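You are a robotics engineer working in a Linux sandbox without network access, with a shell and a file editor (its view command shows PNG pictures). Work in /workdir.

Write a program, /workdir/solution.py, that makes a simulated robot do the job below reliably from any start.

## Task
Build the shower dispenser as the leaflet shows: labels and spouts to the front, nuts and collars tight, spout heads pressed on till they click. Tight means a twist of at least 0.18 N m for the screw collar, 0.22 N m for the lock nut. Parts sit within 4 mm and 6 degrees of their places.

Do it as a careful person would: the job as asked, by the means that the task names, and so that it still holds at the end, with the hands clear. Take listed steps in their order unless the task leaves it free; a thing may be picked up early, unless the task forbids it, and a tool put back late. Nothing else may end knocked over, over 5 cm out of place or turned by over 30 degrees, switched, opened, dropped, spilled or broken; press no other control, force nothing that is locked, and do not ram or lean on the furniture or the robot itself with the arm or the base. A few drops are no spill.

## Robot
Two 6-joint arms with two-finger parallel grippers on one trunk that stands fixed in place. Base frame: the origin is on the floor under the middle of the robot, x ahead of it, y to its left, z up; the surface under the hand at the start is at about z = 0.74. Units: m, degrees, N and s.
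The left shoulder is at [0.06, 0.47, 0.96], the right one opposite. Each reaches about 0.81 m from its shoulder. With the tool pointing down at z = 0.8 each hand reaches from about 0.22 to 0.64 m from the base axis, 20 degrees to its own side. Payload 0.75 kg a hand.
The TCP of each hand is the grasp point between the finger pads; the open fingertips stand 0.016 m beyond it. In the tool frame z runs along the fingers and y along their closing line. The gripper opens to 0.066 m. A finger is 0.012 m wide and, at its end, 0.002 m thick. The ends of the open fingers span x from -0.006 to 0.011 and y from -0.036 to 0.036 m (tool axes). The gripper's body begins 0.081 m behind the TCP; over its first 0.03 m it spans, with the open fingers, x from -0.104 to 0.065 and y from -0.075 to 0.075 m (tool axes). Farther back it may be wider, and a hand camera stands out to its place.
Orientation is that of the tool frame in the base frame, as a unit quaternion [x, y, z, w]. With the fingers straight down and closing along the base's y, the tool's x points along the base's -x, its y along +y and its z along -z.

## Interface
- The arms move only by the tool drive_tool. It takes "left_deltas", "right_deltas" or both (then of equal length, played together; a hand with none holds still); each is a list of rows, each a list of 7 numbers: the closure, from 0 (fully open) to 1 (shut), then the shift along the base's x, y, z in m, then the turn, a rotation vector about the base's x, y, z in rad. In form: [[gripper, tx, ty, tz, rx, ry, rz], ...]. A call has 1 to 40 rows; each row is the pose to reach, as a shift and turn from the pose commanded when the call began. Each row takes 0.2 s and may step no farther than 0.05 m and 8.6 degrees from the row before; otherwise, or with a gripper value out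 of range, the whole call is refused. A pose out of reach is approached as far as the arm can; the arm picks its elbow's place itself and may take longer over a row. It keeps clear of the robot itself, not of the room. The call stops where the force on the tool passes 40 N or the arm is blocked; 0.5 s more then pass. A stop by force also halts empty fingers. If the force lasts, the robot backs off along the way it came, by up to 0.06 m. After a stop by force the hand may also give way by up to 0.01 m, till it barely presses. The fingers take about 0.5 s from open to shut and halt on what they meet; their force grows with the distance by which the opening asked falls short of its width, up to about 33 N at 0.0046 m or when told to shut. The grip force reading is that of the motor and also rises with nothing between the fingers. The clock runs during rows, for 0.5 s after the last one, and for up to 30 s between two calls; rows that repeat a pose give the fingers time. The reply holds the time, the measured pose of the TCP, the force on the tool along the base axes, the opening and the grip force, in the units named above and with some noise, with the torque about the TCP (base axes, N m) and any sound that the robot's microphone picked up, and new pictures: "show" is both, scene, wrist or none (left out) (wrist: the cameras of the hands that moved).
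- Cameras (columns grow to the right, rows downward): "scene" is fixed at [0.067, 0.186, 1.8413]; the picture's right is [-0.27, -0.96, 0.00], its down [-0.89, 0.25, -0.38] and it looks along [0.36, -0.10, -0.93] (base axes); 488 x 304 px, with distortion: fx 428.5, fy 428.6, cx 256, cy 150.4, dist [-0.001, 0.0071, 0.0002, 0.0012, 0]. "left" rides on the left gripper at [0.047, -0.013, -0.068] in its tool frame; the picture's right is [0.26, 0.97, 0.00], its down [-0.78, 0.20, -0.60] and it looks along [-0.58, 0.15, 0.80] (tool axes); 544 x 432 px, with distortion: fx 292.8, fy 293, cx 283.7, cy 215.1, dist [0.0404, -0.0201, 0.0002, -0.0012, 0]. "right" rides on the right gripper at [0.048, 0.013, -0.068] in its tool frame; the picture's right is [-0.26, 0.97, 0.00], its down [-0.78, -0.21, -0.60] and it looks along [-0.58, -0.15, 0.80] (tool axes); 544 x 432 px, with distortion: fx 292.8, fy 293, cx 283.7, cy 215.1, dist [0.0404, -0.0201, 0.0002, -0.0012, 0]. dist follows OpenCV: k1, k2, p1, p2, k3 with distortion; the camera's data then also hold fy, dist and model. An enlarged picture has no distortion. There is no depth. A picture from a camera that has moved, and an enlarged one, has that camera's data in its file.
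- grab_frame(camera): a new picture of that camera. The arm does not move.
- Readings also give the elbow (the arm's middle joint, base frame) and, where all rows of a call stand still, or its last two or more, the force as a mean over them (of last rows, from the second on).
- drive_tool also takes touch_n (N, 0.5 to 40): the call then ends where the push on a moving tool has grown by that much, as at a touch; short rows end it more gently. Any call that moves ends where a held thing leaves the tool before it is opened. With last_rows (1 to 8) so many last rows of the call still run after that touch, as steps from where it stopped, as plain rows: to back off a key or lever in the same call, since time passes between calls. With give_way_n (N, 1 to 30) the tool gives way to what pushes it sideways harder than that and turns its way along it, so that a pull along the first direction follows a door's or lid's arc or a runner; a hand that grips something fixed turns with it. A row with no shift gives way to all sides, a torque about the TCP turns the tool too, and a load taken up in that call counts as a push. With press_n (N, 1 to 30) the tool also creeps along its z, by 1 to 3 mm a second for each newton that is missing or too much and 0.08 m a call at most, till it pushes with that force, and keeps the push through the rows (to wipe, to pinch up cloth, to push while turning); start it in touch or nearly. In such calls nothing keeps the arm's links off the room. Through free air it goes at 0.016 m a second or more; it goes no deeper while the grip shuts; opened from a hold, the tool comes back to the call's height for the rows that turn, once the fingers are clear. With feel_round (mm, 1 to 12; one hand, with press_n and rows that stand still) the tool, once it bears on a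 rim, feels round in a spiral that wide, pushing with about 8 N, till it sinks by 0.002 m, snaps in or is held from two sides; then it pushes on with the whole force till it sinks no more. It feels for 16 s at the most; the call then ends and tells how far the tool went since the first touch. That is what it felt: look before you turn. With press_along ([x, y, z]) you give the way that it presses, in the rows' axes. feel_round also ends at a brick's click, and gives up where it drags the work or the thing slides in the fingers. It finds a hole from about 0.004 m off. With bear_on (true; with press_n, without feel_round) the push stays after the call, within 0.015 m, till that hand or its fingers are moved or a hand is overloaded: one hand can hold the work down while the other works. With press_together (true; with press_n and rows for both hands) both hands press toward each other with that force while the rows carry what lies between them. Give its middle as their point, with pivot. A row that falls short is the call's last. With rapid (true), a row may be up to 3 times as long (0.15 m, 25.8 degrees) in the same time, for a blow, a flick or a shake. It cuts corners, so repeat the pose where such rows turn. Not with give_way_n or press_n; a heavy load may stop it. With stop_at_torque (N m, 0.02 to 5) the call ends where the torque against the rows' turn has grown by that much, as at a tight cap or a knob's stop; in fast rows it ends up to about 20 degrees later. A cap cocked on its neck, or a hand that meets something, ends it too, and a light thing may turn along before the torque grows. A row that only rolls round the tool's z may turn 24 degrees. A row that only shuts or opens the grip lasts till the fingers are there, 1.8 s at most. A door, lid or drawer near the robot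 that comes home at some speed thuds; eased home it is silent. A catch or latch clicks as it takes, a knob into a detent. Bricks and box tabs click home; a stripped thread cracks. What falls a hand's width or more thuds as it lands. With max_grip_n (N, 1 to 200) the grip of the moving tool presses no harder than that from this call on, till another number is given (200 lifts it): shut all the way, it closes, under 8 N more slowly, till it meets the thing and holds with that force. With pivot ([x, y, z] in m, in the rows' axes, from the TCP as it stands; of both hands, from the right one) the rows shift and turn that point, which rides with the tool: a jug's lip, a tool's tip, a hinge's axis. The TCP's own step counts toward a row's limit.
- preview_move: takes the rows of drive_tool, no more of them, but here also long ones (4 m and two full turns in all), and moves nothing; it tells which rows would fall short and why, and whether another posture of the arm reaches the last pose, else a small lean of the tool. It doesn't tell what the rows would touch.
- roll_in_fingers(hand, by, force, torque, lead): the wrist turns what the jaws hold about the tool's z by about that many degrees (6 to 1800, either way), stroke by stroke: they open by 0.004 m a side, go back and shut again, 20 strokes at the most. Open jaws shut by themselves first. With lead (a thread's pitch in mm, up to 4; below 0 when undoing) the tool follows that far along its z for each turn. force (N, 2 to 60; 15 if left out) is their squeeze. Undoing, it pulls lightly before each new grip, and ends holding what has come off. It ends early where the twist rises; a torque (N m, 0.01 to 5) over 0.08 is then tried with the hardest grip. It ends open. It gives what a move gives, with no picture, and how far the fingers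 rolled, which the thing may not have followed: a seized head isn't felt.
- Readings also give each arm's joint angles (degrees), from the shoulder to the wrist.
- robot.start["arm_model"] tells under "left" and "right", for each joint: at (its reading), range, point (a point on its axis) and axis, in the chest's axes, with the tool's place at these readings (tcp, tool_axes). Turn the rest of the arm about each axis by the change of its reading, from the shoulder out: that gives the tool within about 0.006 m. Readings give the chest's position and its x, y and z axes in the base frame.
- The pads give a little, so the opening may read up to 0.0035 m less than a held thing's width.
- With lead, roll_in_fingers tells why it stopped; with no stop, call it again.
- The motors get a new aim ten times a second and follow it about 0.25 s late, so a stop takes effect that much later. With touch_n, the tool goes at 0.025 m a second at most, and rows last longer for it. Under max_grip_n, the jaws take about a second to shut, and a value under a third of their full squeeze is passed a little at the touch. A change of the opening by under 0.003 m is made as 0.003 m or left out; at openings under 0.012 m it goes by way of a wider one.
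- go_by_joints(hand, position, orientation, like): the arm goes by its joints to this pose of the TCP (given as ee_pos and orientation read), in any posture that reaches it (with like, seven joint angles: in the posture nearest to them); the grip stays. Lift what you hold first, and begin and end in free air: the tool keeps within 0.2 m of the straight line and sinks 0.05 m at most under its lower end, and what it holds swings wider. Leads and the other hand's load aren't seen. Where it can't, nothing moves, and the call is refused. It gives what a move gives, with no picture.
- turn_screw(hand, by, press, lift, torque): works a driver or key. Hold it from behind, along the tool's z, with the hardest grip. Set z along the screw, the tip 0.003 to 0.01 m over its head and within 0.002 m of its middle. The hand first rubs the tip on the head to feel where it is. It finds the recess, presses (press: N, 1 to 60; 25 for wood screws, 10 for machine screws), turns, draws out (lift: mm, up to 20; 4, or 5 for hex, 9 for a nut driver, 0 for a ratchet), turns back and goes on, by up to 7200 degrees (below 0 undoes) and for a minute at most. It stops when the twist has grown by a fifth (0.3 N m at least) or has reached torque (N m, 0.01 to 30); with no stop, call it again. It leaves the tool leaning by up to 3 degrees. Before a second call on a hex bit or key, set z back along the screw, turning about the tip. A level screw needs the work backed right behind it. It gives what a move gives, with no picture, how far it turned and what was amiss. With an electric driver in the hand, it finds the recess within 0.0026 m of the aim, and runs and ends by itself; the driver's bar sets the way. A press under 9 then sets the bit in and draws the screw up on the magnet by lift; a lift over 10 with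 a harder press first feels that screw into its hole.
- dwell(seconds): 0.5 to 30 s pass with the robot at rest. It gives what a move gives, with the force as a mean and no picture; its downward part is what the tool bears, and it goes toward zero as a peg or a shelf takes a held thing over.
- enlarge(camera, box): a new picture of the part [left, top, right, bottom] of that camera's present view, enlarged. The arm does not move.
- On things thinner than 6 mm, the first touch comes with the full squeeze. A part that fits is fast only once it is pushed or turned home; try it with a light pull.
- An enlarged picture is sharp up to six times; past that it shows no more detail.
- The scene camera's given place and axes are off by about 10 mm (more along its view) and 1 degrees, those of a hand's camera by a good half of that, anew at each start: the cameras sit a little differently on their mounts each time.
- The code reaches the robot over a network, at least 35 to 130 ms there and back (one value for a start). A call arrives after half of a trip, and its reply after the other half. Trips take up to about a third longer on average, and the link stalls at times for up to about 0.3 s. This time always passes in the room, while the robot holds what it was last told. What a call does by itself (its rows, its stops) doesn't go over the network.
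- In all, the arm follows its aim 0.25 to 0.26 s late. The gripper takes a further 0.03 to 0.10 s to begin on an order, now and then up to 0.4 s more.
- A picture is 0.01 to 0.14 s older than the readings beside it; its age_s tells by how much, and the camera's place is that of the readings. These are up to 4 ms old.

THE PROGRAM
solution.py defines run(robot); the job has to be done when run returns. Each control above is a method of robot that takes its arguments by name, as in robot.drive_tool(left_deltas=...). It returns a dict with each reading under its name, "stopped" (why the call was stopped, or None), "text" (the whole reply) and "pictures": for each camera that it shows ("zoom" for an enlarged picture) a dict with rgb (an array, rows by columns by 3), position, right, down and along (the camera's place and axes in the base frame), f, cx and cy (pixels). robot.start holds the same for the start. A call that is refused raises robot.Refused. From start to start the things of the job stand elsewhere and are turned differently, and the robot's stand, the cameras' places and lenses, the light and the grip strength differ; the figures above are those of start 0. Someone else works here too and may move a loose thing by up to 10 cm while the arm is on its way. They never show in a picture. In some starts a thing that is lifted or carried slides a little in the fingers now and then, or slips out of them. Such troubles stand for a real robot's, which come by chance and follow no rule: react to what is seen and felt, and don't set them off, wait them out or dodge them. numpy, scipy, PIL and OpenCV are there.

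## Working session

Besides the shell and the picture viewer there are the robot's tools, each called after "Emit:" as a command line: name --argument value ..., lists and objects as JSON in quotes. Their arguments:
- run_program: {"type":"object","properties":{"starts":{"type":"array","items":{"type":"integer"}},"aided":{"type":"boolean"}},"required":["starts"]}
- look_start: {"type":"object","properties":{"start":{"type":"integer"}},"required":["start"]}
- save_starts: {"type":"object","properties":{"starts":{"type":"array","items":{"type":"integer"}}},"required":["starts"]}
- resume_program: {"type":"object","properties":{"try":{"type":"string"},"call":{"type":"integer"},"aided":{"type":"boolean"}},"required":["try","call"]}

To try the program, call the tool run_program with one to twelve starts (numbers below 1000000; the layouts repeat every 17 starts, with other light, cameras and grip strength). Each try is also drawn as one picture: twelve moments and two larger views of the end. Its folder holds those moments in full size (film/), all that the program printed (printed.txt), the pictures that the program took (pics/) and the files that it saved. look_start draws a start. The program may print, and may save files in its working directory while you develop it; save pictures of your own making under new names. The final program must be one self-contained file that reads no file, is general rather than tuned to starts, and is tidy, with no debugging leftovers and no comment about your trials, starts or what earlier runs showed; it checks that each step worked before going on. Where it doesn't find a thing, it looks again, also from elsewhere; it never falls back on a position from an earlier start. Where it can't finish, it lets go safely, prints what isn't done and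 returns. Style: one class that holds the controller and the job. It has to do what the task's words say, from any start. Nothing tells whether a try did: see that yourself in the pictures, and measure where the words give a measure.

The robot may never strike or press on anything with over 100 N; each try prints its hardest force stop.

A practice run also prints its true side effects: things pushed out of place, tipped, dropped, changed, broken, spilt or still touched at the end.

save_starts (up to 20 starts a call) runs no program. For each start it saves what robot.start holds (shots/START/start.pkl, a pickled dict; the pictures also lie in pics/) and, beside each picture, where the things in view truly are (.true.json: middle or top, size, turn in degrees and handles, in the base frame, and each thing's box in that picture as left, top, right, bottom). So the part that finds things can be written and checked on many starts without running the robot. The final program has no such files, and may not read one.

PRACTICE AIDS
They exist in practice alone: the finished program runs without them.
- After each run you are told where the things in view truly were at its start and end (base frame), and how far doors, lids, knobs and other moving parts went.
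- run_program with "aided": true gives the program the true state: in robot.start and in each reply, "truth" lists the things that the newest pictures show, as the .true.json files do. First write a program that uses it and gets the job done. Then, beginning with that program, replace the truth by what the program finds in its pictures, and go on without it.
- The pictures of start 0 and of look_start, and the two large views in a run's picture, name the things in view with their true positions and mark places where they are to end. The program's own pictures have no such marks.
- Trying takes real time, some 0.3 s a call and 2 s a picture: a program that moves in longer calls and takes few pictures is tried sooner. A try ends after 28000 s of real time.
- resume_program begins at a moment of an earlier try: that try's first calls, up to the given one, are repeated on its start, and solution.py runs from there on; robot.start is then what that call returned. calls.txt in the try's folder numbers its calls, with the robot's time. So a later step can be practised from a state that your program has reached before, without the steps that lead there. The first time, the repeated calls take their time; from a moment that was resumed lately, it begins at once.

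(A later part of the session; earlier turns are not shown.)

View /workdir/v/a.png

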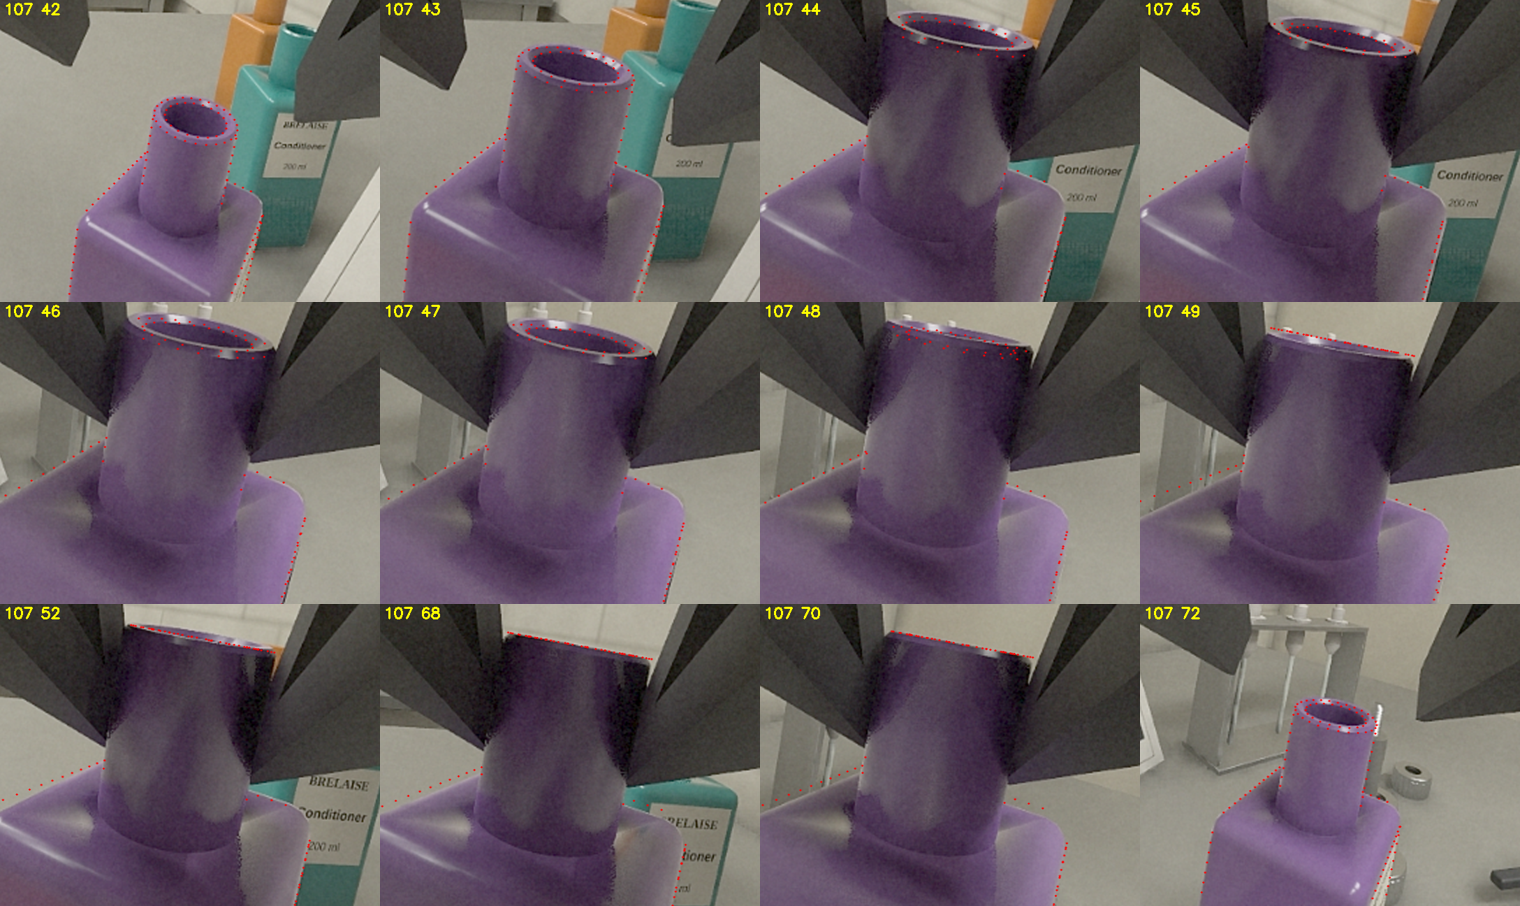

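```bash
cd /workdir && wc -l src/*.py && cat src/a_geo.py src/b_shape.py
```

```text
   99 src/a_geo.py
  118 src/b_shape.py
  152 src/c_view.py
   50 src/d_finger.py
  111 src/e_arm.py
  189 src/f_parts.py
   69 src/f_room.py
  154 src/g_find.py
  267 src/h_ctrl.py
  203 src/i_move.py
  156 src/j_work.py
   76 src/k_screw.py
   76 src/l_stock.py
  115 src/m_job.py
 1835 total
"""Build the shower dispenser of the leaflet with two soft arms and their hand cameras."""

import itertools
from types import SimpleNamespace

import cv2
import numpy as np

MM = 1e-3
DEG = np.pi / 180
UP = np.array([0.0, 0.0, 1.0])
TABLE = 0.74
HANDS = ("left", "right")
FULL_OPENING = 0.066


# ---------------------------------------------------------------- rigid motions

def turn(vector):
    return cv2.Rodrigues(np.asarray(vector, float))[0]


def turn_y(angle):
    c, s = np.cos(angle), np.sin(angle)
    return np.array([[c, 0, s], [0, 1, 0], [-s, 0, c]])


def turn_z(angle):
    c, s = np.cos(angle), np.sin(angle)
    return np.array([[c, -s, 0], [s, c, 0], [0, 0, 1]])


def rotvec(matrix):
    sine = np.array([matrix[2, 1] - matrix[1, 2], matrix[0, 2] - matrix[2, 0], matrix[1, 0] - matrix[0, 1]]) / 2
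    angle = np.arctan2(norm(sine), (np.trace(matrix[:3, :3]) - 1) / 2)
    if angle > 3:
        return cv2.Rodrigues(np.ascontiguousarray(matrix[:3, :3]))[0].ravel()
    return sine / np.sinc(angle / np.pi)


def frame(place=(0, 0, 0), axes=None):
    pose = np.eye(4)
    pose[:3, 3] = place
    if axes is not None:
        pose[:3, :3] = axes
    return pose


def flat(x, y, yaw=0.0, z=TABLE):
    return frame((x, y, z), turn_z(yaw))


def inverse(pose):
    return frame(-pose[:3, :3].T @ pose[:3, 3], pose[:3, :3].T)


def apply(pose, points):
    return np.asarray(points) @ pose[:3, :3].T + pose[:3, 3]


def nudge(six):
    """The small motion of a shift and a rotation vector."""
    return frame(six[:3], turn(six[3:]))


def gap(first, second):
    """The motion from one pose to another, in the first one's axes."""
    step = inverse(first) @ second
    return np.r_[step[:3, 3], rotvec(step)]


def carry_over(pose):
    """The matrix that takes a small motion in this pose's frame into the frame that the pose is given in."""
    axes = pose[:3, :3]
    return np.block([[axes, np.cross(pose[:3, 3], axes.T).T], [np.zeros((3, 3)), axes]])


def shifted(pose, shift):
    return frame(pose[:3, 3] + shift, pose[:3, :3])


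def yaw_of(pose):
    return np.arctan2(pose[1, 0], pose[0, 0])


def tilt_of(pose):
    return np.arccos(np.clip(pose[2, 2], -1, 1))


def wrap(angle, period=2 * np.pi):
    return (angle + period / 2) % period - period / 2


def unit(vectors):
    return vectors / (np.linalg.norm(vectors, axis=-1, keepdims=True) + 1e-12)


def norm(vector):
    return float(np.linalg.norm(vector))
# ---------------------------------------------------------------- shapes
# A shape is a list of pieces in millimetres: edges that a body shows and solids that hide edges.

def line(start, end):
    return [("line", start, end)]


def rect(x0, x1, y0, y1, z, corner=0.0):
    return ([("line", (x, y0 + corner, z), (x, y1 - corner, z)) for x in (x0, x1)]
            + [("line", (x0 + corner, y, z), (x1 - corner, y, z)) for y in (y0, y1)])


def ring(radius, z, x=0.0, y=0.0):
    return [("ring", x, y, radius, z)]


def flank(radius, z0, z1, x=0.0, y=0.0):
    """The two outlines of an upright cylinder; where they lie depends on the eye."""
    return [("flank", (x, y, z0), (x, y, z1), radius)]


def box(x0, x1, y0, y1, z0, z1):
    return [("box", min(x0, x1), min(y0, y1), z0, max(x0, x1), max(y0, y1), z1)]


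def rod(radius, z0, z1, x=0.0, y=0.0):
    return [("rod", x, y, radius, z0, z1)]


def drum(radius, z0, z1, x=0.0, y=0.0):
    return ring(radius, z0, x, y) + ring(radius, z1, x, y) + flank(radius, z0, z1, x, y) + rod(radius, z0, z1, x, y)


def rounded(x, y, height, radius):
    """A block with rounded edges; x and y are its half sizes."""
    outer, pieces = np.array([[-x, -y, 0], [x, y, height]], float), []
    inner = outer + [[radius], [-radius]]
    for axis in np.eye(3, dtype=bool):
        pieces += box(*np.where(axis, outer, inner).T.ravel())
        for corner in itertools.product(*inner.T):
            if corner @ axis == inner[0] @ axis:
                pieces.append(("flank", corner, np.where(axis, inner[1], corner), radius))
    return pieces + [rod(radius, *inner[:, 2], *corner)[0] for corner in itertools.product(*inner.T[:2])]


def steps_along(length, spacing):
    count = max(2, round(length / spacing))
    return (np.arange(count) + 0.5) / count


def sample_shape(pieces, spacing):
    """Points along the shape's edges with their directions, and its solids, in metres."""
    points, ways, radii = [np.zeros((0, 3))], [np.zeros((0, 3))], [np.zeros(0)]
    for form, *sizes in pieces:
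        if form in ("line", "flank"):
            run = np.subtract(sizes[1], sizes[0])
            steps = steps_along(norm(run), spacing)[:, None]
            for radius in (sizes[2], -sizes[2]) if form == "flank" else (0,):
                points.append(sizes[0] + steps * run)
                ways.append(np.ones_like(steps) * unit(run))
                radii.append(np.full(len(steps), radius))
        elif form == "ring":
            x, y, radius, z = sizes
            angle = 2 * np.pi * steps_along(max(2 * np.pi * radius, 8 * spacing), spacing)
            c, s = np.cos(angle), np.sin(angle)
            points.append(np.c_[x + radius * c, y + radius * s, z + 0 * c])
            ways.append(np.c_[-s, c, 0 * c])
            radii.append(0 * c)
    boxes, rods = ([piece[1:] for piece in pieces if piece[0] == form] for form in ("box", "rod"))
    hulls = [list(itertools.product(*zip(sizes[:3], sizes[3:]))) for sizes in boxes]
    hulls += [[(x + radius * np.cos(angle), y + radius * np.sin(angle), z) for angle in np.arange(12) * 30 * DEG
               for z in (z0, z1)] for x, y, radius, z0, z1 in rods]
    corners = np.concatenate(points + hulls) * MM
    return SimpleNamespace(points=np.concatenate(points) * MM, ways=np.concatenate(ways) * spacing * MM,
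                           radii=np.concatenate(radii) * MM,
                           boxes=np.reshape(boxes, (-1, 2, 3)) * MM, rods=np.reshape(rods, (-1, 5)) * MM,
                           hulls=[np.array(hull) * MM for hull in hulls], low=corners.min(0), high=corners.max(0))


def shape_edges(shape, eye):
    """All edge points and directions for an eye at this place in the shape's frame."""
    radii, aside = shape.radii[:, None], np.cross(unit(shape.ways), eye - shape.points)
    cosine = abs(radii) / np.maximum(np.linalg.norm(aside, axis=1, keepdims=True), abs(radii) + 1e-9)
    toward = np.cross(unit(aside), unit(shape.ways))
    return shape.points + abs(radii) * cosine * toward + radii * np.sqrt(1 - cosine ** 2) * unit(aside), shape.ways


def hidden_by(shape, points, eye, grow=-0.3 * MM):
    """Which points the shape's solids hide from the eye."""
    rays = eye - points
    rays[np.abs(rays) < 1e-9] = 1e-9
    hidden = np.zeros(len(points), bool)
    for low, high in shape.boxes:
        a, b = (low - grow - points) / rays, (high + grow - points) / rays
        enter, leave = np.minimum(a, b).max(1), np.maximum(a, b).min(1)
        hidden |= (enter < leave) & (leave > 0) & (enter < 1)
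    square = (rays[:, :2] ** 2).sum(1)
    for x, y, radius, z0, z1 in shape.rods:
        off = points[:, :2] - (x, y)
        nearest = -(off * rays[:, :2]).sum(1) / square
        half = nearest ** 2 - ((off ** 2).sum(1) - (radius + grow) ** 2) / square
        root = np.sqrt(np.maximum(half, 0))
        a, b = (z0 - grow - points[:, 2]) / rays[:, 2], (z1 + grow - points[:, 2]) / rays[:, 2]
        enter = np.maximum(nearest - root, np.minimum(a, b))
        leave = np.minimum(nearest + root, np.maximum(a, b))
        hidden |= (half > 0) & (enter < leave) & (leave > 0) & (enter < 1)
    return hidden


def visible_edges(shape, pose, eye, others=()):
    """The edges of a shape at this pose that neither it nor the other (shape, pose) pairs hide."""
    own_eye = apply(inverse(pose), eye)
    points, ways = shape_edges(shape, own_eye)
    keep = ~hidden_by(shape, points, own_eye)
    for other, other_pose in others:
        back = inverse(other_pose)
        keep &= ~hidden_by(other, apply(back @ pose, points), apply(back, eye), grow=1.0 * MM)
    return points[keep], ways[keep]
```

```bash
cd /workdir && cat src/c_view.py src/d_finger.py
```

```text
# ---------------------------------------------------------------- pictures and edge fitting

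def make_view(picture, hand, joints, opening):
    """One picture of a hand camera, with the readings taken beside it."""
    rgb = picture["rgb"]
    return SimpleNamespace(
        hand=hand, joints=joints, opening=opening, rgb=rgb, size=np.array(rgb.shape[1::-1]),
        focal=np.array([picture["f"], picture.get("fy", picture["f"])]),
        middle=np.array([picture["cx"], picture["cy"]]), lens=np.array(picture.get("dist", np.zeros(5)), float),
        free=np.ones(rgb.shape[:2], np.uint8), camera=None, blurred={})


def project(view, points):
    """Pixels of points given in the camera's frame."""
    xy = np.clip(points[..., :2] / np.maximum(points[..., 2:], 1e-4), -1.6, 1.6)
    k1, k2, p1, p2 = view.lens[:4]
    x, y = xy[..., 0], xy[..., 1]
    r2 = np.minimum(x * x + y * y, 1.8)
    scale = 1 + k1 * r2 + k2 * r2 * r2
    bent = np.stack([x * scale + 2 * p1 * x * y + p2 * (r2 + 2 * x * x),
                     y * scale + 2 * p2 * x * y + p1 * (r2 + 2 * y * y)], -1)
    return bent * view.focal + view.middle


def pixels_of(view, points):
    return project(view, apply(inverse(view.camera), points))


def on_level(view, pixels, height):
    """Where the pixels' rays meet a level plane."""
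    pixels, eye = np.asarray(pixels, float), view.camera[:3, 3]
    rays = np.concatenate([(pixels - view.middle) / view.focal, np.ones_like(pixels[..., :1])], -1)
    for _ in range(3):
        rays[..., :2] += (pixels - project(view, rays)) / view.focal
    rays = rays @ view.camera[:3, :3].T
    return eye + rays * ((height - eye[2]) / np.minimum(rays[..., 2:], -1e-3))


def shows(view, pixels, margin=3):
    inside = ((pixels >= margin) & (pixels < view.size - 1 - margin)).all(-1)
    at = np.clip(pixels, 0, view.size - 1).astype(int)
    return inside & (view.free[at[..., 1], at[..., 0]] > 0)


def colours(view, pixels, blur=0.7):
    if blur not in view.blurred:
        view.blurred[blur] = cv2.GaussianBlur(view.rgb.astype(np.float32), (0, 0), blur)
    rows = pixels.reshape(-1, pixels.shape[-2], 2).astype(np.float32)
    found = cv2.remap(view.blurred[blur], rows, None, cv2.INTER_LINEAR, borderMode=cv2.BORDER_REPLICATE)
    return found.reshape(*pixels.shape[:-1], 3)


def edge_peaks(view, pixels, ways, normals, reach):
    """Where edges cross each normal within reach: offsets in pixels and strengths from 0 to 1."""
    step = 1.0 if reach > 10 else 0.5
    across = np.arange(-reach - 3, reach + 3.1, step)
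    length = np.clip(np.linalg.norm(ways, axis=1), 2, 14)[:, None, None, None]
    along = np.linspace(-0.5, 0.5, 7)[None, :, None, None] * length * unit(ways)[:, None, None]
    centres = pixels[:, None] + across[None, :, None] * normals[:, None]
    band = colours(view, centres[:, None] + along).mean(1)
    span = round(1 / step)
    slope = np.zeros_like(band)
    slope[:, span:-span] = band[:, 2 * span:] - band[:, :-2 * span]
    grey = slope.mean(2)
    size = np.sqrt(grey ** 2 + 0.7 * (slope - grey[..., None]).var(2))
    level = cv2.blur(band.mean(2), (8 * span + 1, 1))
    contrast = size / (1.5 + 0.018 * level)
    left, here, right = size[:, :-2], size[:, 1:-1], size[:, 2:]
    peak = (here >= left) & (here > right) & shows(view, centres[:, 1:-1], 1)
    strength = np.where(peak, contrast[:, 1:-1] ** 2 / (1 + contrast[:, 1:-1] ** 2), 0)
    strength *= 0.7 + 0.3 * np.tanh(contrast[:, 1:-1] / 5)
    offset = across[1:-1] + step * np.clip(0.5 * (left - right) / (left - 2 * here + right - 1e-6), -0.5, 0.5)
    best = np.argsort(-strength, 1)[:, :3 + reach // 5]
    return np.take_along_axis(offset, best, 1), np.take_along_axis(strength, best, 1)


def gather_edges(sights, values, covariance, least_reach):
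    """Edge peaks beside every visible model edge, and how the edges move with the values.

    A sight is a view with a function that takes the values and gives the visible edge points and
    their directions in the model's frame, and one that gives the model's pose in the camera.
    """
    slopes, offsets, strengths = [], [], []
    tiny = 1e-5
    for view, edges, place in sights:
        points, ways = edges(values)
        pose = place(values)
        local = apply(pose, points)
        pixels = project(view, local)
        keep = shows(view, pixels) & (local[:, 2] > 0.015)
        if keep.sum() < 3:
            continue
        points, ways, pixels = points[keep], ways[keep], pixels[keep]
        runs = project(view, apply(pose, points + ways / 2)) - project(view, apply(pose, points - ways / 2))
        normals = unit(runs[:, ::-1] * (1, -1))
        slope = np.stack([((project(view, apply(place(values + tiny * way), points)) - pixels) * normals).sum(1)
                          for way in np.eye(len(values))], 1) / tiny
        spread = np.sqrt(np.einsum("ij,jk,ik->i", slope, covariance, slope))
        reach = int(np.clip(2.8 * np.percentile(spread, 90), least_reach, 70))
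        offset, strength = edge_peaks(view, pixels, runs, normals, reach)
        pad = ((0, 0), (0, 17 - offset.shape[1]))
        slopes.append(slope)
        offsets.append(np.pad(offset, pad))
        strengths.append(np.pad(strength, pad))
    if not slopes:
        return None
    offsets, strengths = np.concatenate(offsets), np.concatenate(strengths)
    used = max(1, int((strengths > 0).any(0).sum()))
    return np.concatenate(slopes), offsets[:, :used].astype(np.float32), strengths[:, :used].astype(np.float32)


def settle(slopes, offsets, strengths, steps, pull, prior, width):
    """Move each guess to the edge peaks within about width pixels; gives the guesses and their scores."""
    for _ in range(3):
        miss = offsets[None] - (steps @ slopes.T).astype(np.float32)[..., None]
        vote = strengths[None] / (1 + (miss / width) ** 2) ** 2
        best = vote.argmax(2)[..., None]
        vote, miss = np.take_along_axis(vote, best, 2)[..., 0], np.take_along_axis(miss, best, 2)[..., 0]
        weight = vote / (2 * width ** 2)
        information = (slopes.T[None] * weight[:, None]) @ slopes
        push = (weight * miss) @ slopes - (steps - pull) @ prior
        steps = steps + np.linalg.solve(information + prior, push[..., None])[..., 0]
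    scores = vote.sum(1) - 0.5 * np.einsum("ij,jk,ik->i", steps - pull, prior, steps - pull)
    return steps, scores, information, vote


def fit_edges(sights, covariance, guesses=60):
    """The values, zero beforehand with this covariance, that lay the model's edges on the pictures'."""
    covariance = np.asarray(covariance, float)
    if covariance.ndim == 1:
        covariance = np.diag(covariance ** 2)
    prior, size = np.linalg.inv(covariance), len(covariance)
    values = np.zeros(size)
    found = gather_edges(sights, values, covariance, 5)
    if found is None:
        return SimpleNamespace(values=values, information=prior * 0, share=0.0, count=0)
    few = [part[::max(1, len(part) // 250)] for part in found]
    spread = np.sqrt(np.einsum("ij,jk,ik->i", few[0], covariance, few[0])).mean()
    steps = np.random.default_rng(0).multivariate_normal(values, 1.3 * covariance, guesses)
    steps[0] = 0
    width = np.clip(spread / 3, 1.5, 6)
    for share in (1, 0.6, 0.35):
        steps, scores, _, _ = settle(*few, steps, values, prior, max(1.5, share * width))
        steps = steps[np.argsort(-scores)[:max(1, len(steps) // 3)]]
    values = steps[0]
    for width in (2.0, 1.0):
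        found = gather_edges(sights, values, covariance * 0, 6)
        if found is None:
            return SimpleNamespace(values=values, information=prior * 0, share=0.0, count=0)
        step, _, information, vote = settle(*found, np.zeros((1, size)), -values, prior, width)
        values = values + step[0]
    return SimpleNamespace(values=values, information=information[0], share=float(vote.mean()), count=vote.shape[1])
# ---------------------------------------------------------------- the fingers, as a hand camera sees them

FINGER_EDGES = (((8.0, 0.0, 16.0), (0.5, 0.0, 16.0)),
                ((-1.4, 0.2, 13.4), (-19.1, 5.1, -35.6)),
                ((9.8, 3.3, 13.4), (17.7, 20.1, -25.6)))
FINGER_BLADE = ((9.5, 0, 16), (9.5, 2.3, 16), (-0.5, 0, 16), (-0.5, 2, 16), (20.5, 5.5, -39), (20.5, 25.8, -39),
                (-20.4, 5.5, -39), (-20.4, 22, -39))
FINGER_ROOT = ((20, 5.4, -37), (20, 26, -37), (26, 6, -42), (26, 27, -42), (30.5, 7, -50), (30.5, 27, -50),
               (31, 8, -64), (31, 27, -64), (-20.4, 5.5, -39), (-29, 8, -64), (-29, 27, -64))


def both_fingers(points, opening):
    points = np.array(points, float) * MM + (0, opening / 2, 0)
    return points, points * (1, -1, 1)


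def finger_edges(opening):
    shape = sample_shape([("line", *(ends / MM)) for edge in FINGER_EDGES for ends in both_fingers(edge, opening)], 1.6)
    return shape.points, shape.ways


def mask_fingers(view, mount):
    view.free[:] = 1
    for part in (FINGER_BLADE, FINGER_ROOT):
        for points in both_fingers(part, view.opening):
            local = apply(inverse(mount), points)
            pixels = local[:, :2] / np.maximum(local[:, 2:], 2 * MM) * view.focal + view.middle
            cv2.fillConvexPoly(view.free, cv2.convexHull(pixels.astype(np.int32)), 0)
    margin = 2 * int(2 + view.focal[0] / 200) + 1
    view.free = cv2.erode(view.free, np.ones((margin, margin), np.uint8))


def find_mount(views, given):
    """The camera's true pose on its gripper, from the fingers' outlines."""
    shifts = np.array(list(itertools.product(np.arange(-18, 18.1, 1.5), repeat=3))) * MM
    shifts = shifts[np.linalg.norm(shifts, axis=1) < 22 * MM]
    scores = np.zeros(len(shifts))
    for view in views:
        view.free[:] = 1
        points, ways = (part[::4] for part in finger_edges(view.opening))
        local = apply(inverse(given), points)[None] - shifts[:, None]
        pixels = project(view, local)
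        normals = unit((project(view, local + ways @ given[:3, :3]) - pixels)[..., ::-1] * (1, -1))
        one, other = (colours(view, pixels + side * normals, 2.0).mean(-1) for side in (-5, 5))
        scores += (np.minimum(abs(one - other) / (one + other + 10), 0.35) * shows(view, pixels)).mean(1)
    rough = given @ frame(shifts[scores.argmax()])
    fit = fit_edges([(view, lambda values, view=view: finger_edges(view.opening),
                      lambda values: inverse(rough @ nudge(values))) for view in views],
                    [2.5 * MM] * 3 + [0.35 * DEG] * 3)
    return rough @ nudge(fit.values), fit.share
```

```bash
cd /workdir && cat src/e_arm.py src/f_parts.py src/f_room.py
```

```text
# ---------------------------------------------------------------- the arms

UPPER_ARM, FOREARM, ELBOW_OFFSET, TOOL_LENGTH = 0.3, 0.3, 0.05955, 0.1997
SIDE = {"left": 1, "right": -1}
JOINT_LOW = np.array([-170, -100, 16, -170, -100, -170]) * DEG
JOINT_HIGH = np.array([170, 66, 172, 170, 121, 170]) * DEG
JOINT_PLAY = np.array([[0.28, 0.22, 0.15, 0.1, 0.08, 0.15], [0, 0.06, 0.055, 0, 0, 0]]) * DEG
JOINT_SAG = np.array([[0, 0.21, 0, 0, 0, 0], [0, 0.13, 0.13, 0.5, 0.4, 0]]) * DEG
STIFFNESS = np.array([200, 200, 200, 60, 60, 60])
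SINKING_FRICTION = np.array([1.0, 0.8])
LEARNING = np.array([0.3, 0.35, 0.3, 0.2, 0.25, 0.15])
ERROR_SPREAD = np.r_[[3 * DEG] * 6, np.array([0.01, 0.2, 0.3, 0.7, 0.7, 0.01]) * DEG, [0.4 * MM] * 3, [0.3 * DEG] * 3]


def other_hand(hand):
    return HANDS[1 - HANDS.index(hand)]


def shoulder_of(hand):
    return np.array([0.06, SIDE[hand] * 0.47, 0.96])


def chain(hand, joints):
    """The elbow, the wrist, the tool's pose and the six joint axes."""
    s = -SIDE[hand]
    upper = turn_z(s * joints[0]) @ turn_y(joints[1])
    fore = upper @ turn_y(joints[2])
    rolled = fore @ turn_z(s * joints[3])
    tool = rolled @ turn_y(joints[4]) @ turn_z(s * joints[5])
    elbow = shoulder_of(hand) + upper @ (ELBOW_OFFSET, 0, UPPER_ARM)
    wrist = elbow + FOREARM * fore[:, 2]
    axes = np.array([s * UP, upper[:, 1], upper[:, 1], s * fore[:, 2], rolled[:, 1], s * tool[:, 2]])
    return elbow, wrist, frame(wrist + TOOL_LENGTH * tool[:, 2], tool), axes


def forward(hand, joints):
    return chain(hand, joints)[2]


def backward(hand, pose, like=None):
    """The joint angles for a pose, elbow up; None where the wrist cannot get there."""
    s = -SIDE[hand]
    wrist = pose[:3, 3] - TOOL_LENGTH * pose[:3, 2] - shoulder_of(hand)
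    upper, lean = np.hypot(UPPER_ARM, ELBOW_OFFSET), np.arctan2(ELBOW_OFFSET, UPPER_ARM)
    cosine = (wrist @ wrist - upper ** 2 - FOREARM ** 2) / (2 * upper * FOREARM)
    if abs(cosine) > 1:
        return None
    bend, azimuth = np.arccos(cosine), np.arctan2(wrist[1], wrist[0])
    lift = (np.arctan2(np.hypot(*wrist[:2]), wrist[2])
            - np.arctan2(FOREARM * np.sin(bend), upper + FOREARM * np.cos(bend)))
    rest = (turn_z(azimuth) @ turn_y(lift + bend)).T @ pose[:3, :3]
    joints = np.array([s * azimuth, lift - lean, bend + lean, s * np.arctan2(rest[1, 2], rest[0, 2]),
                       np.arccos(np.clip(rest[2, 2], -1, 1)), s * np.arctan2(rest[2, 1], -rest[2, 0])])
    if like is not None:
        joints[5] = like[5] + wrap(joints[5] - like[5])
    return joints


def jacobian(hand, joints, point=None):
    """How a point on the tool shifts and turns with each joint, in the base's axes."""
    elbow, wrist, tool, axes = chain(hand, joints)
    pivots = np.array([shoulder_of(hand)] * 2 + [elbow] + [wrist] * 3)
    return np.r_[np.cross(axes, (tool[:3, 3] if point is None else point) - pivots).T, axes.T]


def weight_torques(hand, joints):
    """Roughly what the arm's own weight asks of each joint, in N m."""
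    elbow, wrist, tool, axes = chain(hand, joints)
    pivots = np.array([shoulder_of(hand)] * 2 + [elbow] + [wrist] * 3)
    levers = 0.9 * (apply(tool, (-0.012, 0, -0.115)) - pivots)
    levers[:3] += 0.8 * ((elbow + wrist) / 2 - pivots[:3])
    levers[:2] += 0.8 * (elbow - pivots[:2]) / 2
    return 9.81 * (levers[:, 0] * axes[:, 1] - levers[:, 1] * axes[:, 0])


def slackness(hand, joints):
    """How far each joint sags below its aim, and by how much friction lets it stop short."""
    weight = weight_torques(hand, joints)
    return JOINT_SAG[0] + JOINT_SAG[1] * weight, JOINT_PLAY[0] + JOINT_PLAY[1] * abs(weight)


def joint_errors(hand, joints, errors):
    """How far the true joints stand from their readings: fixed offsets and bending under weight."""
    return errors[:6] + errors[6:12] * weight_torques(hand, joints)


def within_limits(joints):
    return joints is not None and bool(np.all((joints > JOINT_LOW) & (joints < JOINT_HIGH))) and joints[4] > 12 * DEG


def read_joints(reply, hand):
    """The six joint angles, refined by the tool's place, which is read more finely."""
    angles = np.array(reply[hand + "_joint angles"]) * DEG
    joints = np.r_[angles[:2], angles[3:]]
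    slopes = np.r_[jacobian(hand, joints)[:3] / (0.1 * MM), np.eye(6) / (0.03 * DEG)]
    misses = np.r_[reply[hand + "_ee_pos"] - forward(hand, joints)[:3, 3], np.zeros(6)] / (0.1 * MM)
    return joints + np.linalg.lstsq(slopes, misses, rcond=None)[0]


def tool_axes(yaw=0.0, lean=0.0, toward=0.0):
    """The tool pointing down, turned by yaw, then leaned so that its tip swings toward an azimuth."""
    return turn(lean * np.array([np.sin(toward), -np.cos(toward), 0])) @ turn_z(yaw) @ np.diag([-1.0, 1, -1])


def joint_path(hand, start, end, step=0.034, count=1):
    """Joint angles along the way from start to end, near enough to each other to be rows."""
    poses = [forward(hand, start + (end - start) * share) for share in np.linspace(0, 1, 9)]
    gaps = np.array([gap(*pair) for pair in zip(poses, poses[1:])])
    shift, swing = (8 * np.linalg.norm(part, axis=1).max() for part in (gaps[:, :3], gaps[:, 3:]))
    count = int(np.ceil(max(count, shift / step, swing / (3.2 * step))))
    return [start + (end - start) * (index + 1) / count for index in range(count)]
# ---------------------------------------------------------------- the parts, in millimetres
# Every part stands on z = 0 with its front toward -x.

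POCKETS = (72, 0, -72)
POSTS = (132, -132)
LEANS = (-40, -25, -12, 0, 10, 20, 30, 40, 50, 60, 70)


def base_pieces():
    pieces = rect(-112, 38, -152, 152, 6) + rect(-112, 38, -152, 152, 0.5) + box(-112, 38, -152, 152, 0, 6)
    pieces += rect(-50, 34, -110, 110, 36) + box(-50, -25, -110, 110, 0, 36) + box(25, 34, -110, 110, 0, 36)
    pieces += rect(-104.5, -55.7, -101.5, 101.5, 12) + rect(-104.5, -55.7, -101.5, 101.5, 6)
    pieces += box(-111, -104.5, -109.5, 109.5, 0, 12) + box(-55.7, -50, -109.5, 109.5, 0, 12)
    for s in (-1, 1):
        pieces += line((-111, s * 109.5, 12), (-50, s * 109.5, 12)) + box(-111, -50, s * 101.5, s * 109.5, 0, 12)
        pieces += box(-25, 25, s * 25, s * 47, 0, 36) + box(-25, 25, s * 97, s * 110, 0, 36)
        pieces += ring(3.5, 7.5, -95.2, s * 135) + ring(3.5, 7.5, -45.2, s * 135)
        pieces += drum(6.9, 6, 112.3, 0, s * 132) + drum(2.6, 112.3, 125.3, 0, s * 132)
    for y in POCKETS:
        pieces += rect(-24.9, 24.9, y - 24.9, y + 24.9, 36) + rect(-24.9, 24.9, y - 24.9, y + 24.9, 6.5)
        pieces += rect(-45, -39, y - 21.4, y + 21.4, 36)
    return pieces


def pan_pieces():
    pieces = rect(-23, 23, -100, 100, 18, 4) + rect(-20.5, 20.5, -97.5, 97.5, 18, 3) + rect(-23, 23, -100, 100, 0.5, 4)
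    for s in (-1, 1):
        pieces += box(s * 20.5, s * 23, -100, 100, 0, 18) + box(-23, 23, s * 97.5, s * 100, 0, 18)
    return pieces + box(-23, 23, -100, 100, 0, 2)


def grid_pieces():
    pieces = rect(-17.5, 17.5, -94, 94, 10) + box(-17.5, 17.5, -94, 94, 0, 10)
    pieces += rect(-2, 2, -19, 19, 28) + box(-2, 2, -19, 19, 0, 28)
    for s in (-1, 1):
        pieces += line((0, s * 19, 11), (0, s * 19, 27))
        for y in np.arange(-5, 6) * 15.4:
            pieces += line((-6, y + s * 1.95, 10), (6, y + s * 1.95, 10))
    return pieces


def sign_pieces():
    pieces = rect(-2.4, 2.4, -20.5, 20.5, 34) + rect(-2.4, 2.4, -20.5, 20.5, 0) + box(-2.4, 2.4, -20.5, 20.5, 0, 34)
    for x, y in itertools.product((-2.4, 2.4), (-20.5, 20.5)):
        pieces += line((x, y, 0), (x, y, 34))
    return pieces


def flask_pieces():
    return rounded(23.8, 23.8, 100.4, 4.5) + ring(12.8, 131) + ring(9.5, 131) + flank(12.9, 104, 130) + rod(12.8, 0, 131)


def yoke_pieces():
    pieces = rect(-24, 24, -148, 148, 4, 3) + box(-24, 24, -148, 148, 0, 4)
    for y in POCKETS:
        pieces += ring(15.1, 4, 0, y)
    return pieces + ring(4, 4, 0, POSTS[0]) + ring(4, 4, 0, POSTS[1])


def nut_pieces():
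    return ring(13.2, 17.5) + ring(3.3, 17.5) + flank(13.7, 7, 16) + rod(13.7, 6, 17) + rod(7, 0, 6)


def pump_pieces():
    pieces = drum(4, 134.5, 152) + drum(7, 121.5, 134.5) + drum(12.9, 118.6, 121.5)
    return pieces + flank(8, 100, 118) + rod(8, 90, 118) + flank(2.4, 1, 70) + rod(2.4, 0, 90)


def collar_pieces():
    return ring(16.5, 18.3) + ring(7.6, 18.3) + flank(17, 1, 16) + ring(17, 0.3) + rod(17, 0, 17.5)


def head_pieces():
    pieces = ring(13.5, 19) + rod(13.5, 15, 19) + ring(11.4, 0.3) + flank(11.4, 0, 9) + rod(11.4, 0, 19)
    for y, z in itertools.product((-4.85, 4.85), (13.4, 18.6)):
        pieces += line((-14, y, z), (-46, y, z))
    return pieces + line((-46, -4, 18.6), (-46, 4, 18.6)) + box(-46, 0, -4.85, 4.85, 13.4, 18.6)


def leaflet_pieces():
    pieces = line((0, -210, 0), (0, 210, 0)) + box(0, 100, -210, 210, 0, 301)
    return pieces + line((0, -210, 0), (0, -210, 301)) + line((0, 210, 0), (0, 210, 301))


def grip(point, width, azimuths=range(0, 360, 15), depth=9, cost=0.0, least_lean=-90):
    """A way to hold a part: a point of it that goes round with the tool's azimuth, and its place on the pads."""
    return SimpleNamespace(point=np.array(point) * MM, width=width * MM, azimuths=azimuths, cost=cost,
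                           leans=[lean for lean in LEANS if lean >= least_lean], pads=np.array([3, 0, depth]) * MM)


def thread(turns, tight):
    """The turns from a thread's start down to its seat, and the twist that is tight."""
    return SimpleNamespace(turns=turns, enough=tight + 0.06, aim=tight + 0.13)


def patch(tint, points):
    """Points of a part, all at one height, that have this tint."""
    return [(np.array(tint), np.array(points) * MM)]


def round_patch(tint, radius, z):
    return patch(tint, [turn_z(angle * DEG) @ (radius, 0, z) for angle in range(0, 360, 60)])


def kind(name, pieces, spacing, period, patches, grips=(), screwed=None, stance=np.eye(4), depth=0):
    """A sort of part; period is the turn, in degrees, after which it looks and fits the same.

    It is laid out in a stance over the table, standing in its rack by a depth.
    """
    return SimpleNamespace(name=name, shape=sample_shape(pieces, spacing), period=period, patches=patches, grips=grips,
                           thread=screwed, stance=stance, depth=depth * MM)


# A tint is the logarithm of red, green and blue against the table's.
GREY, WHITE, DARK, HOLE, BRASS = (0, 0, 0), (0.4, 0.4, 0.4), (-0.62, -0.6, -0.52), (-1, -1, -1), (0.11, -0.12, -1.1)
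PRODUCTS = {"shampoo": ((0.02, -0.48, -1.38), (0.34, -0.1, -0.72)),
            "conditioner": ((-1.2, -0.33, -0.32), (-0.64, 0.04, 0.06)),
            "body wash": ((-0.47, -0.78, -0.16), (-0.04, -0.32, 0.2))}

ACROSS, ALONG = (90, 270), (0, 180)
BASE = sample_shape(base_pieces(), 4)
LEAFLET = kind("leaflet", leaflet_pieces(), 8, 70, patch(WHITE, [(0, y, 3) for y in range(-205, 206, 41)])
               + patch(DARK, [(0, y, 40) for y in (-185, -150, -115, -70, -30)]),
               stance=frame((0, 0, 6 * MM), turn_y(30 * DEG)))
PAN = kind("drip pan", pan_pieces(), 4, 180, patch(WHITE, [(0, y, 10) for y in range(-80, 81, 40)]),
           [grip((0, y, 15), 2.5, ACROSS, depth=10) for y in (-21.75, 21.75)])
GRID = kind("drip grid", grid_pieces(), 3, 180, [], [grip((0, 0, 22), 4, ACROSS)])
SIGNS = [kind(product + " sign", sign_pieces(), 1.5, 180, patch(tints[1], [(0, y, 33) for y in range(-18, 19, 6)]),
              [grip((0, 0, 26), 4.8, ACROSS), grip((0, 0, 26), 41, ALONG, cost=0.5)], None, frame(4 * MM * UP), 10)
         for product, tints in PRODUCTS.items()]
FLASKS = [kind(product + " flask", flask_pieces(), 3, 360, round_patch(tints[0], 17, 100) + round_patch(tints[0], 11, 131),
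               [grip((0, 0, 119), 25.6)]) for product, tints in PRODUCTS.items()]
YOKE = kind("locking yoke", yoke_pieces(), 4, 180, [], [grip((0, 0, 2), 48, ACROSS, depth=11)], None, frame(12 * MM * UP))
NUT = kind("lock nut", nut_pieces(), 1.5, 15, round_patch(BRASS, 8, 17.5), [grip((0, 0, 12), 27.4)], thread(5.5, 0.22))
PUMP = kind("pump insert", pump_pieces(), 1.5, 15, round_patch(WHITE, 9, 121.5) + round_patch(WHITE, 2, 150),
            [grip((0, 0, 131), 14, depth=11, least_lean=10)], None, frame(8 * MM * UP), 119)
COLLAR = kind("screw collar", collar_pieces(), 1.5, 15, round_patch(GREY, 12, 18) + round_patch(HOLE, 2, 18),
              [grip((0, 0, 12), 34)], thread(2.1, 0.18))
HEAD = kind("spout head", head_pieces(), 1.5, 360, round_patch(DARK, 7, 19) + patch(DARK, [(-25, 0, 19), (-40, 0, 19)]),
            [grip((0, 0, 15), 27)])
SIGN_RACK = sample_shape(box(-15.5, 15.5, -112, 112, 0, 14), 4)
PUMP_RACK = sample_shape(box(-24, 24, -90, 90, 123, 126.6) + box(-30, 30, -90, 90, 0, 6)
                         + box(-24, 24, -90, -84, 0, 126) + box(-24, 24, 84, 90, 0, 126), 4)
YOKE_RESTS = sample_shape(box(-34, 34, -120, -85, 0, 12) + box(-34, 34, 85, 120, 0, 12)
                          + box(-14, 14, -120, 120, 0, 7), 4)
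ASSEMBLY = sample_shape(box(-24, 24, -148, 148, 0, 135) + box(-17, 17, -89, 89, 0, 172), 4)
TABLE_TOP = sample_shape(box(-500, 1500, -1500, 1500, -100, 0), 4)
TABLE_LOAD = sample_shape(box(170, 1500, -1500, 1500, 0, 165), 4)
NEAR_LOAD = sample_shape(rod(130, 0, 135), 4)
BACKDROP = sample_shape(box(0, 200, -350, 350, 0, 310), 4)
PLATFORM = sample_shape(box(-200, 170, -620, 620, 30, 93) + rod(60, 0, 900) + rod(90, 93, 270, 60, 470)
                        + rod(90, 93, 270, 60, -470), 4)


def thing(name, shape, pose, sort=None):
    """Something in the room; a part also has a sort, and a depth to which it stands in something."""
    return SimpleNamespace(name=name, shape=shape, pose=pose, sort=sort, depth=0.0, home=False, faces=np.zeros(4),
                           failures=[])


def berth(pose, depth=0.0, rise=0.0):
    """A place that a part enters from above by a depth, of which the last rise is screwed or pressed."""
    return SimpleNamespace(pose=pose, depth=depth, rise=rise, filled=False)


def is_started(part, seat):
    """Whether a part stands on the thread or the stem of its seat."""
    miss = gap(seat.pose, part.pose)
    return norm(miss[:2]) < 4 * MM and abs(miss[2]) < seat.rise + 3 * MM


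def cheapest(legs):
    return min(legs, key=lambda leg: leg.cost, default=SimpleNamespace(cost=np.inf))


def grasp_pose(way, azimuth, lean):
    """The tool's pose in the part's frame; a lean above zero puts the camera on the lower side."""
    axes = tool_axes(azimuth * DEG, lean * DEG, azimuth * DEG)
    return frame(turn_z(azimuth * DEG) @ way.point - axes @ way.pads, axes)


def gape(way, slack):
    """The opening that leaves this slack beside a grip."""
    return float(np.clip(way.width + 2 * slack, 0.014, FULL_OPENING))


WIDE_SLACK, NARROW_SLACK = 8 * MM, 4 * MM
HOVER, STAND_OFF = 12 * MM, 70 * MM
RELAY_COST = 5
# ---------------------------------------------------------------- keeping clear

def capsule(start, end, first, last=None):
    """Balls (x, y, z, radius), in metres, along a stretch given in millimetres."""
    start, end = np.r_[start, first], np.r_[end, first if last is None else last]
    balls, share = [], 0.0
    while share < 1:
        balls.append(start + share * (end - start))
        share += max(3, 1.1 * balls[-1][3]) / max(norm((end - start)[:3]), 1)
    return np.array(balls + [end]) * MM


FINGER_BALLS = np.r_[capsule((8.5, 1, 15), (18, 15, -42), 1, 13), capsule((0.5, 1, 15), (-17, 15, -48), 1, 13),
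                     capsule((4.5, 1, 15), (0, 15, -45), 1, 13), capsule((-10, 17, -62), (10, 17, -62), 15)]
BODY_BALLS = np.r_[capsule((-9, -62, -85), (-9, 62, -85), 21), capsule((9, -62, -85), (9, 62, -85), 21),
                   capsule((-14, 0, -108), (-52, 0, -122), 32, 19), capsule((-92, 0, -114), (-76, 0, -121), 32),
                   capsule((51, -12, -83), (51, 12, -83), 18), capsule((0, 0, -145), (0, 0, -200), 45)]


def arm_balls(hand, joints, opening):
    """Balls that cover the fingers, the gripper and the forearm at these true joint angles."""
    elbow, wrist, tool, _ = chain(hand, joints)
    finger = FINGER_BALLS + (0, opening / 2, 0, 0)
    balls = np.r_[finger, finger * (1, -1, 1, 1), BODY_BALLS]
    balls[:, :3] = apply(tool, balls[:, :3])
    return np.r_[balls, np.c_[np.linspace(wrist, elbow, 8), np.full(8, 0.045)]]


def shape_balls(shape, pose):
    """Small balls over a part's outline."""
    return np.c_[apply(pose, shape.points), shape.radii][shape.radii >= 0][::2]


def distances(shape, points):
    """How far points in the shape's frame lie outside its solids."""
    boxes, rods, points = shape.boxes, shape.rods, points[:, None]
    beyond = np.maximum(boxes[:, 0] - points, points - boxes[:, 1])
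    radial = np.linalg.norm(points[..., :2] - rods[:, :2], axis=-1) - rods[:, 2]
    axial = np.maximum(rods[:, 3] - points[..., 2], points[..., 2] - rods[:, 4])
    beyond = np.concatenate([beyond, np.stack([radial, axial, np.full_like(axial, -1)], -1)], 1)
    return (np.linalg.norm(np.maximum(beyond, 0), axis=-1) + np.minimum(beyond.max(-1), 0)).min(1)


def clearances(balls, things, enough=0.025):
    """The room between each ball and the nearest of the things, up to enough."""
    room = np.full(len(balls), enough)
    for one in things:
        local = (balls[:, :3] - one.pose[:3, 3]) @ one.pose[:3, :3]
        near = np.maximum(one.shape.low - local, local - one.shape.high).max(1) < balls[:, 3] + enough
        if near.any():
            room[near] = np.minimum(room[near], distances(one.shape, local[near]) - balls[near, 3])
    return room


def crowding(balls, things):
    """A cost that grows as the balls near the things; endless where they touch."""
    room = clearances(balls, things, 0.012)
    if room.min() < 0:
        return np.inf
    return float(np.clip(balls[:, 3] / 0.02, 0.05, 1) @ (1 - room / 0.012) ** 2)


def strain(joints):
    """A cost that grows as the elbow or the wrist straightens and as joints near their limits."""
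    if joints is None or joints[2] < 25 * DEG:
        return np.inf
    spare = np.minimum(joints - JOINT_LOW, JOINT_HIGH - joints).min() / DEG
    return sum(max(0.0, short) ** 2 for short in ((50 - joints[2] / DEG) / 16, (35 - joints[4] / DEG) / 15,
                                                  (18 - spare) / 12))
```

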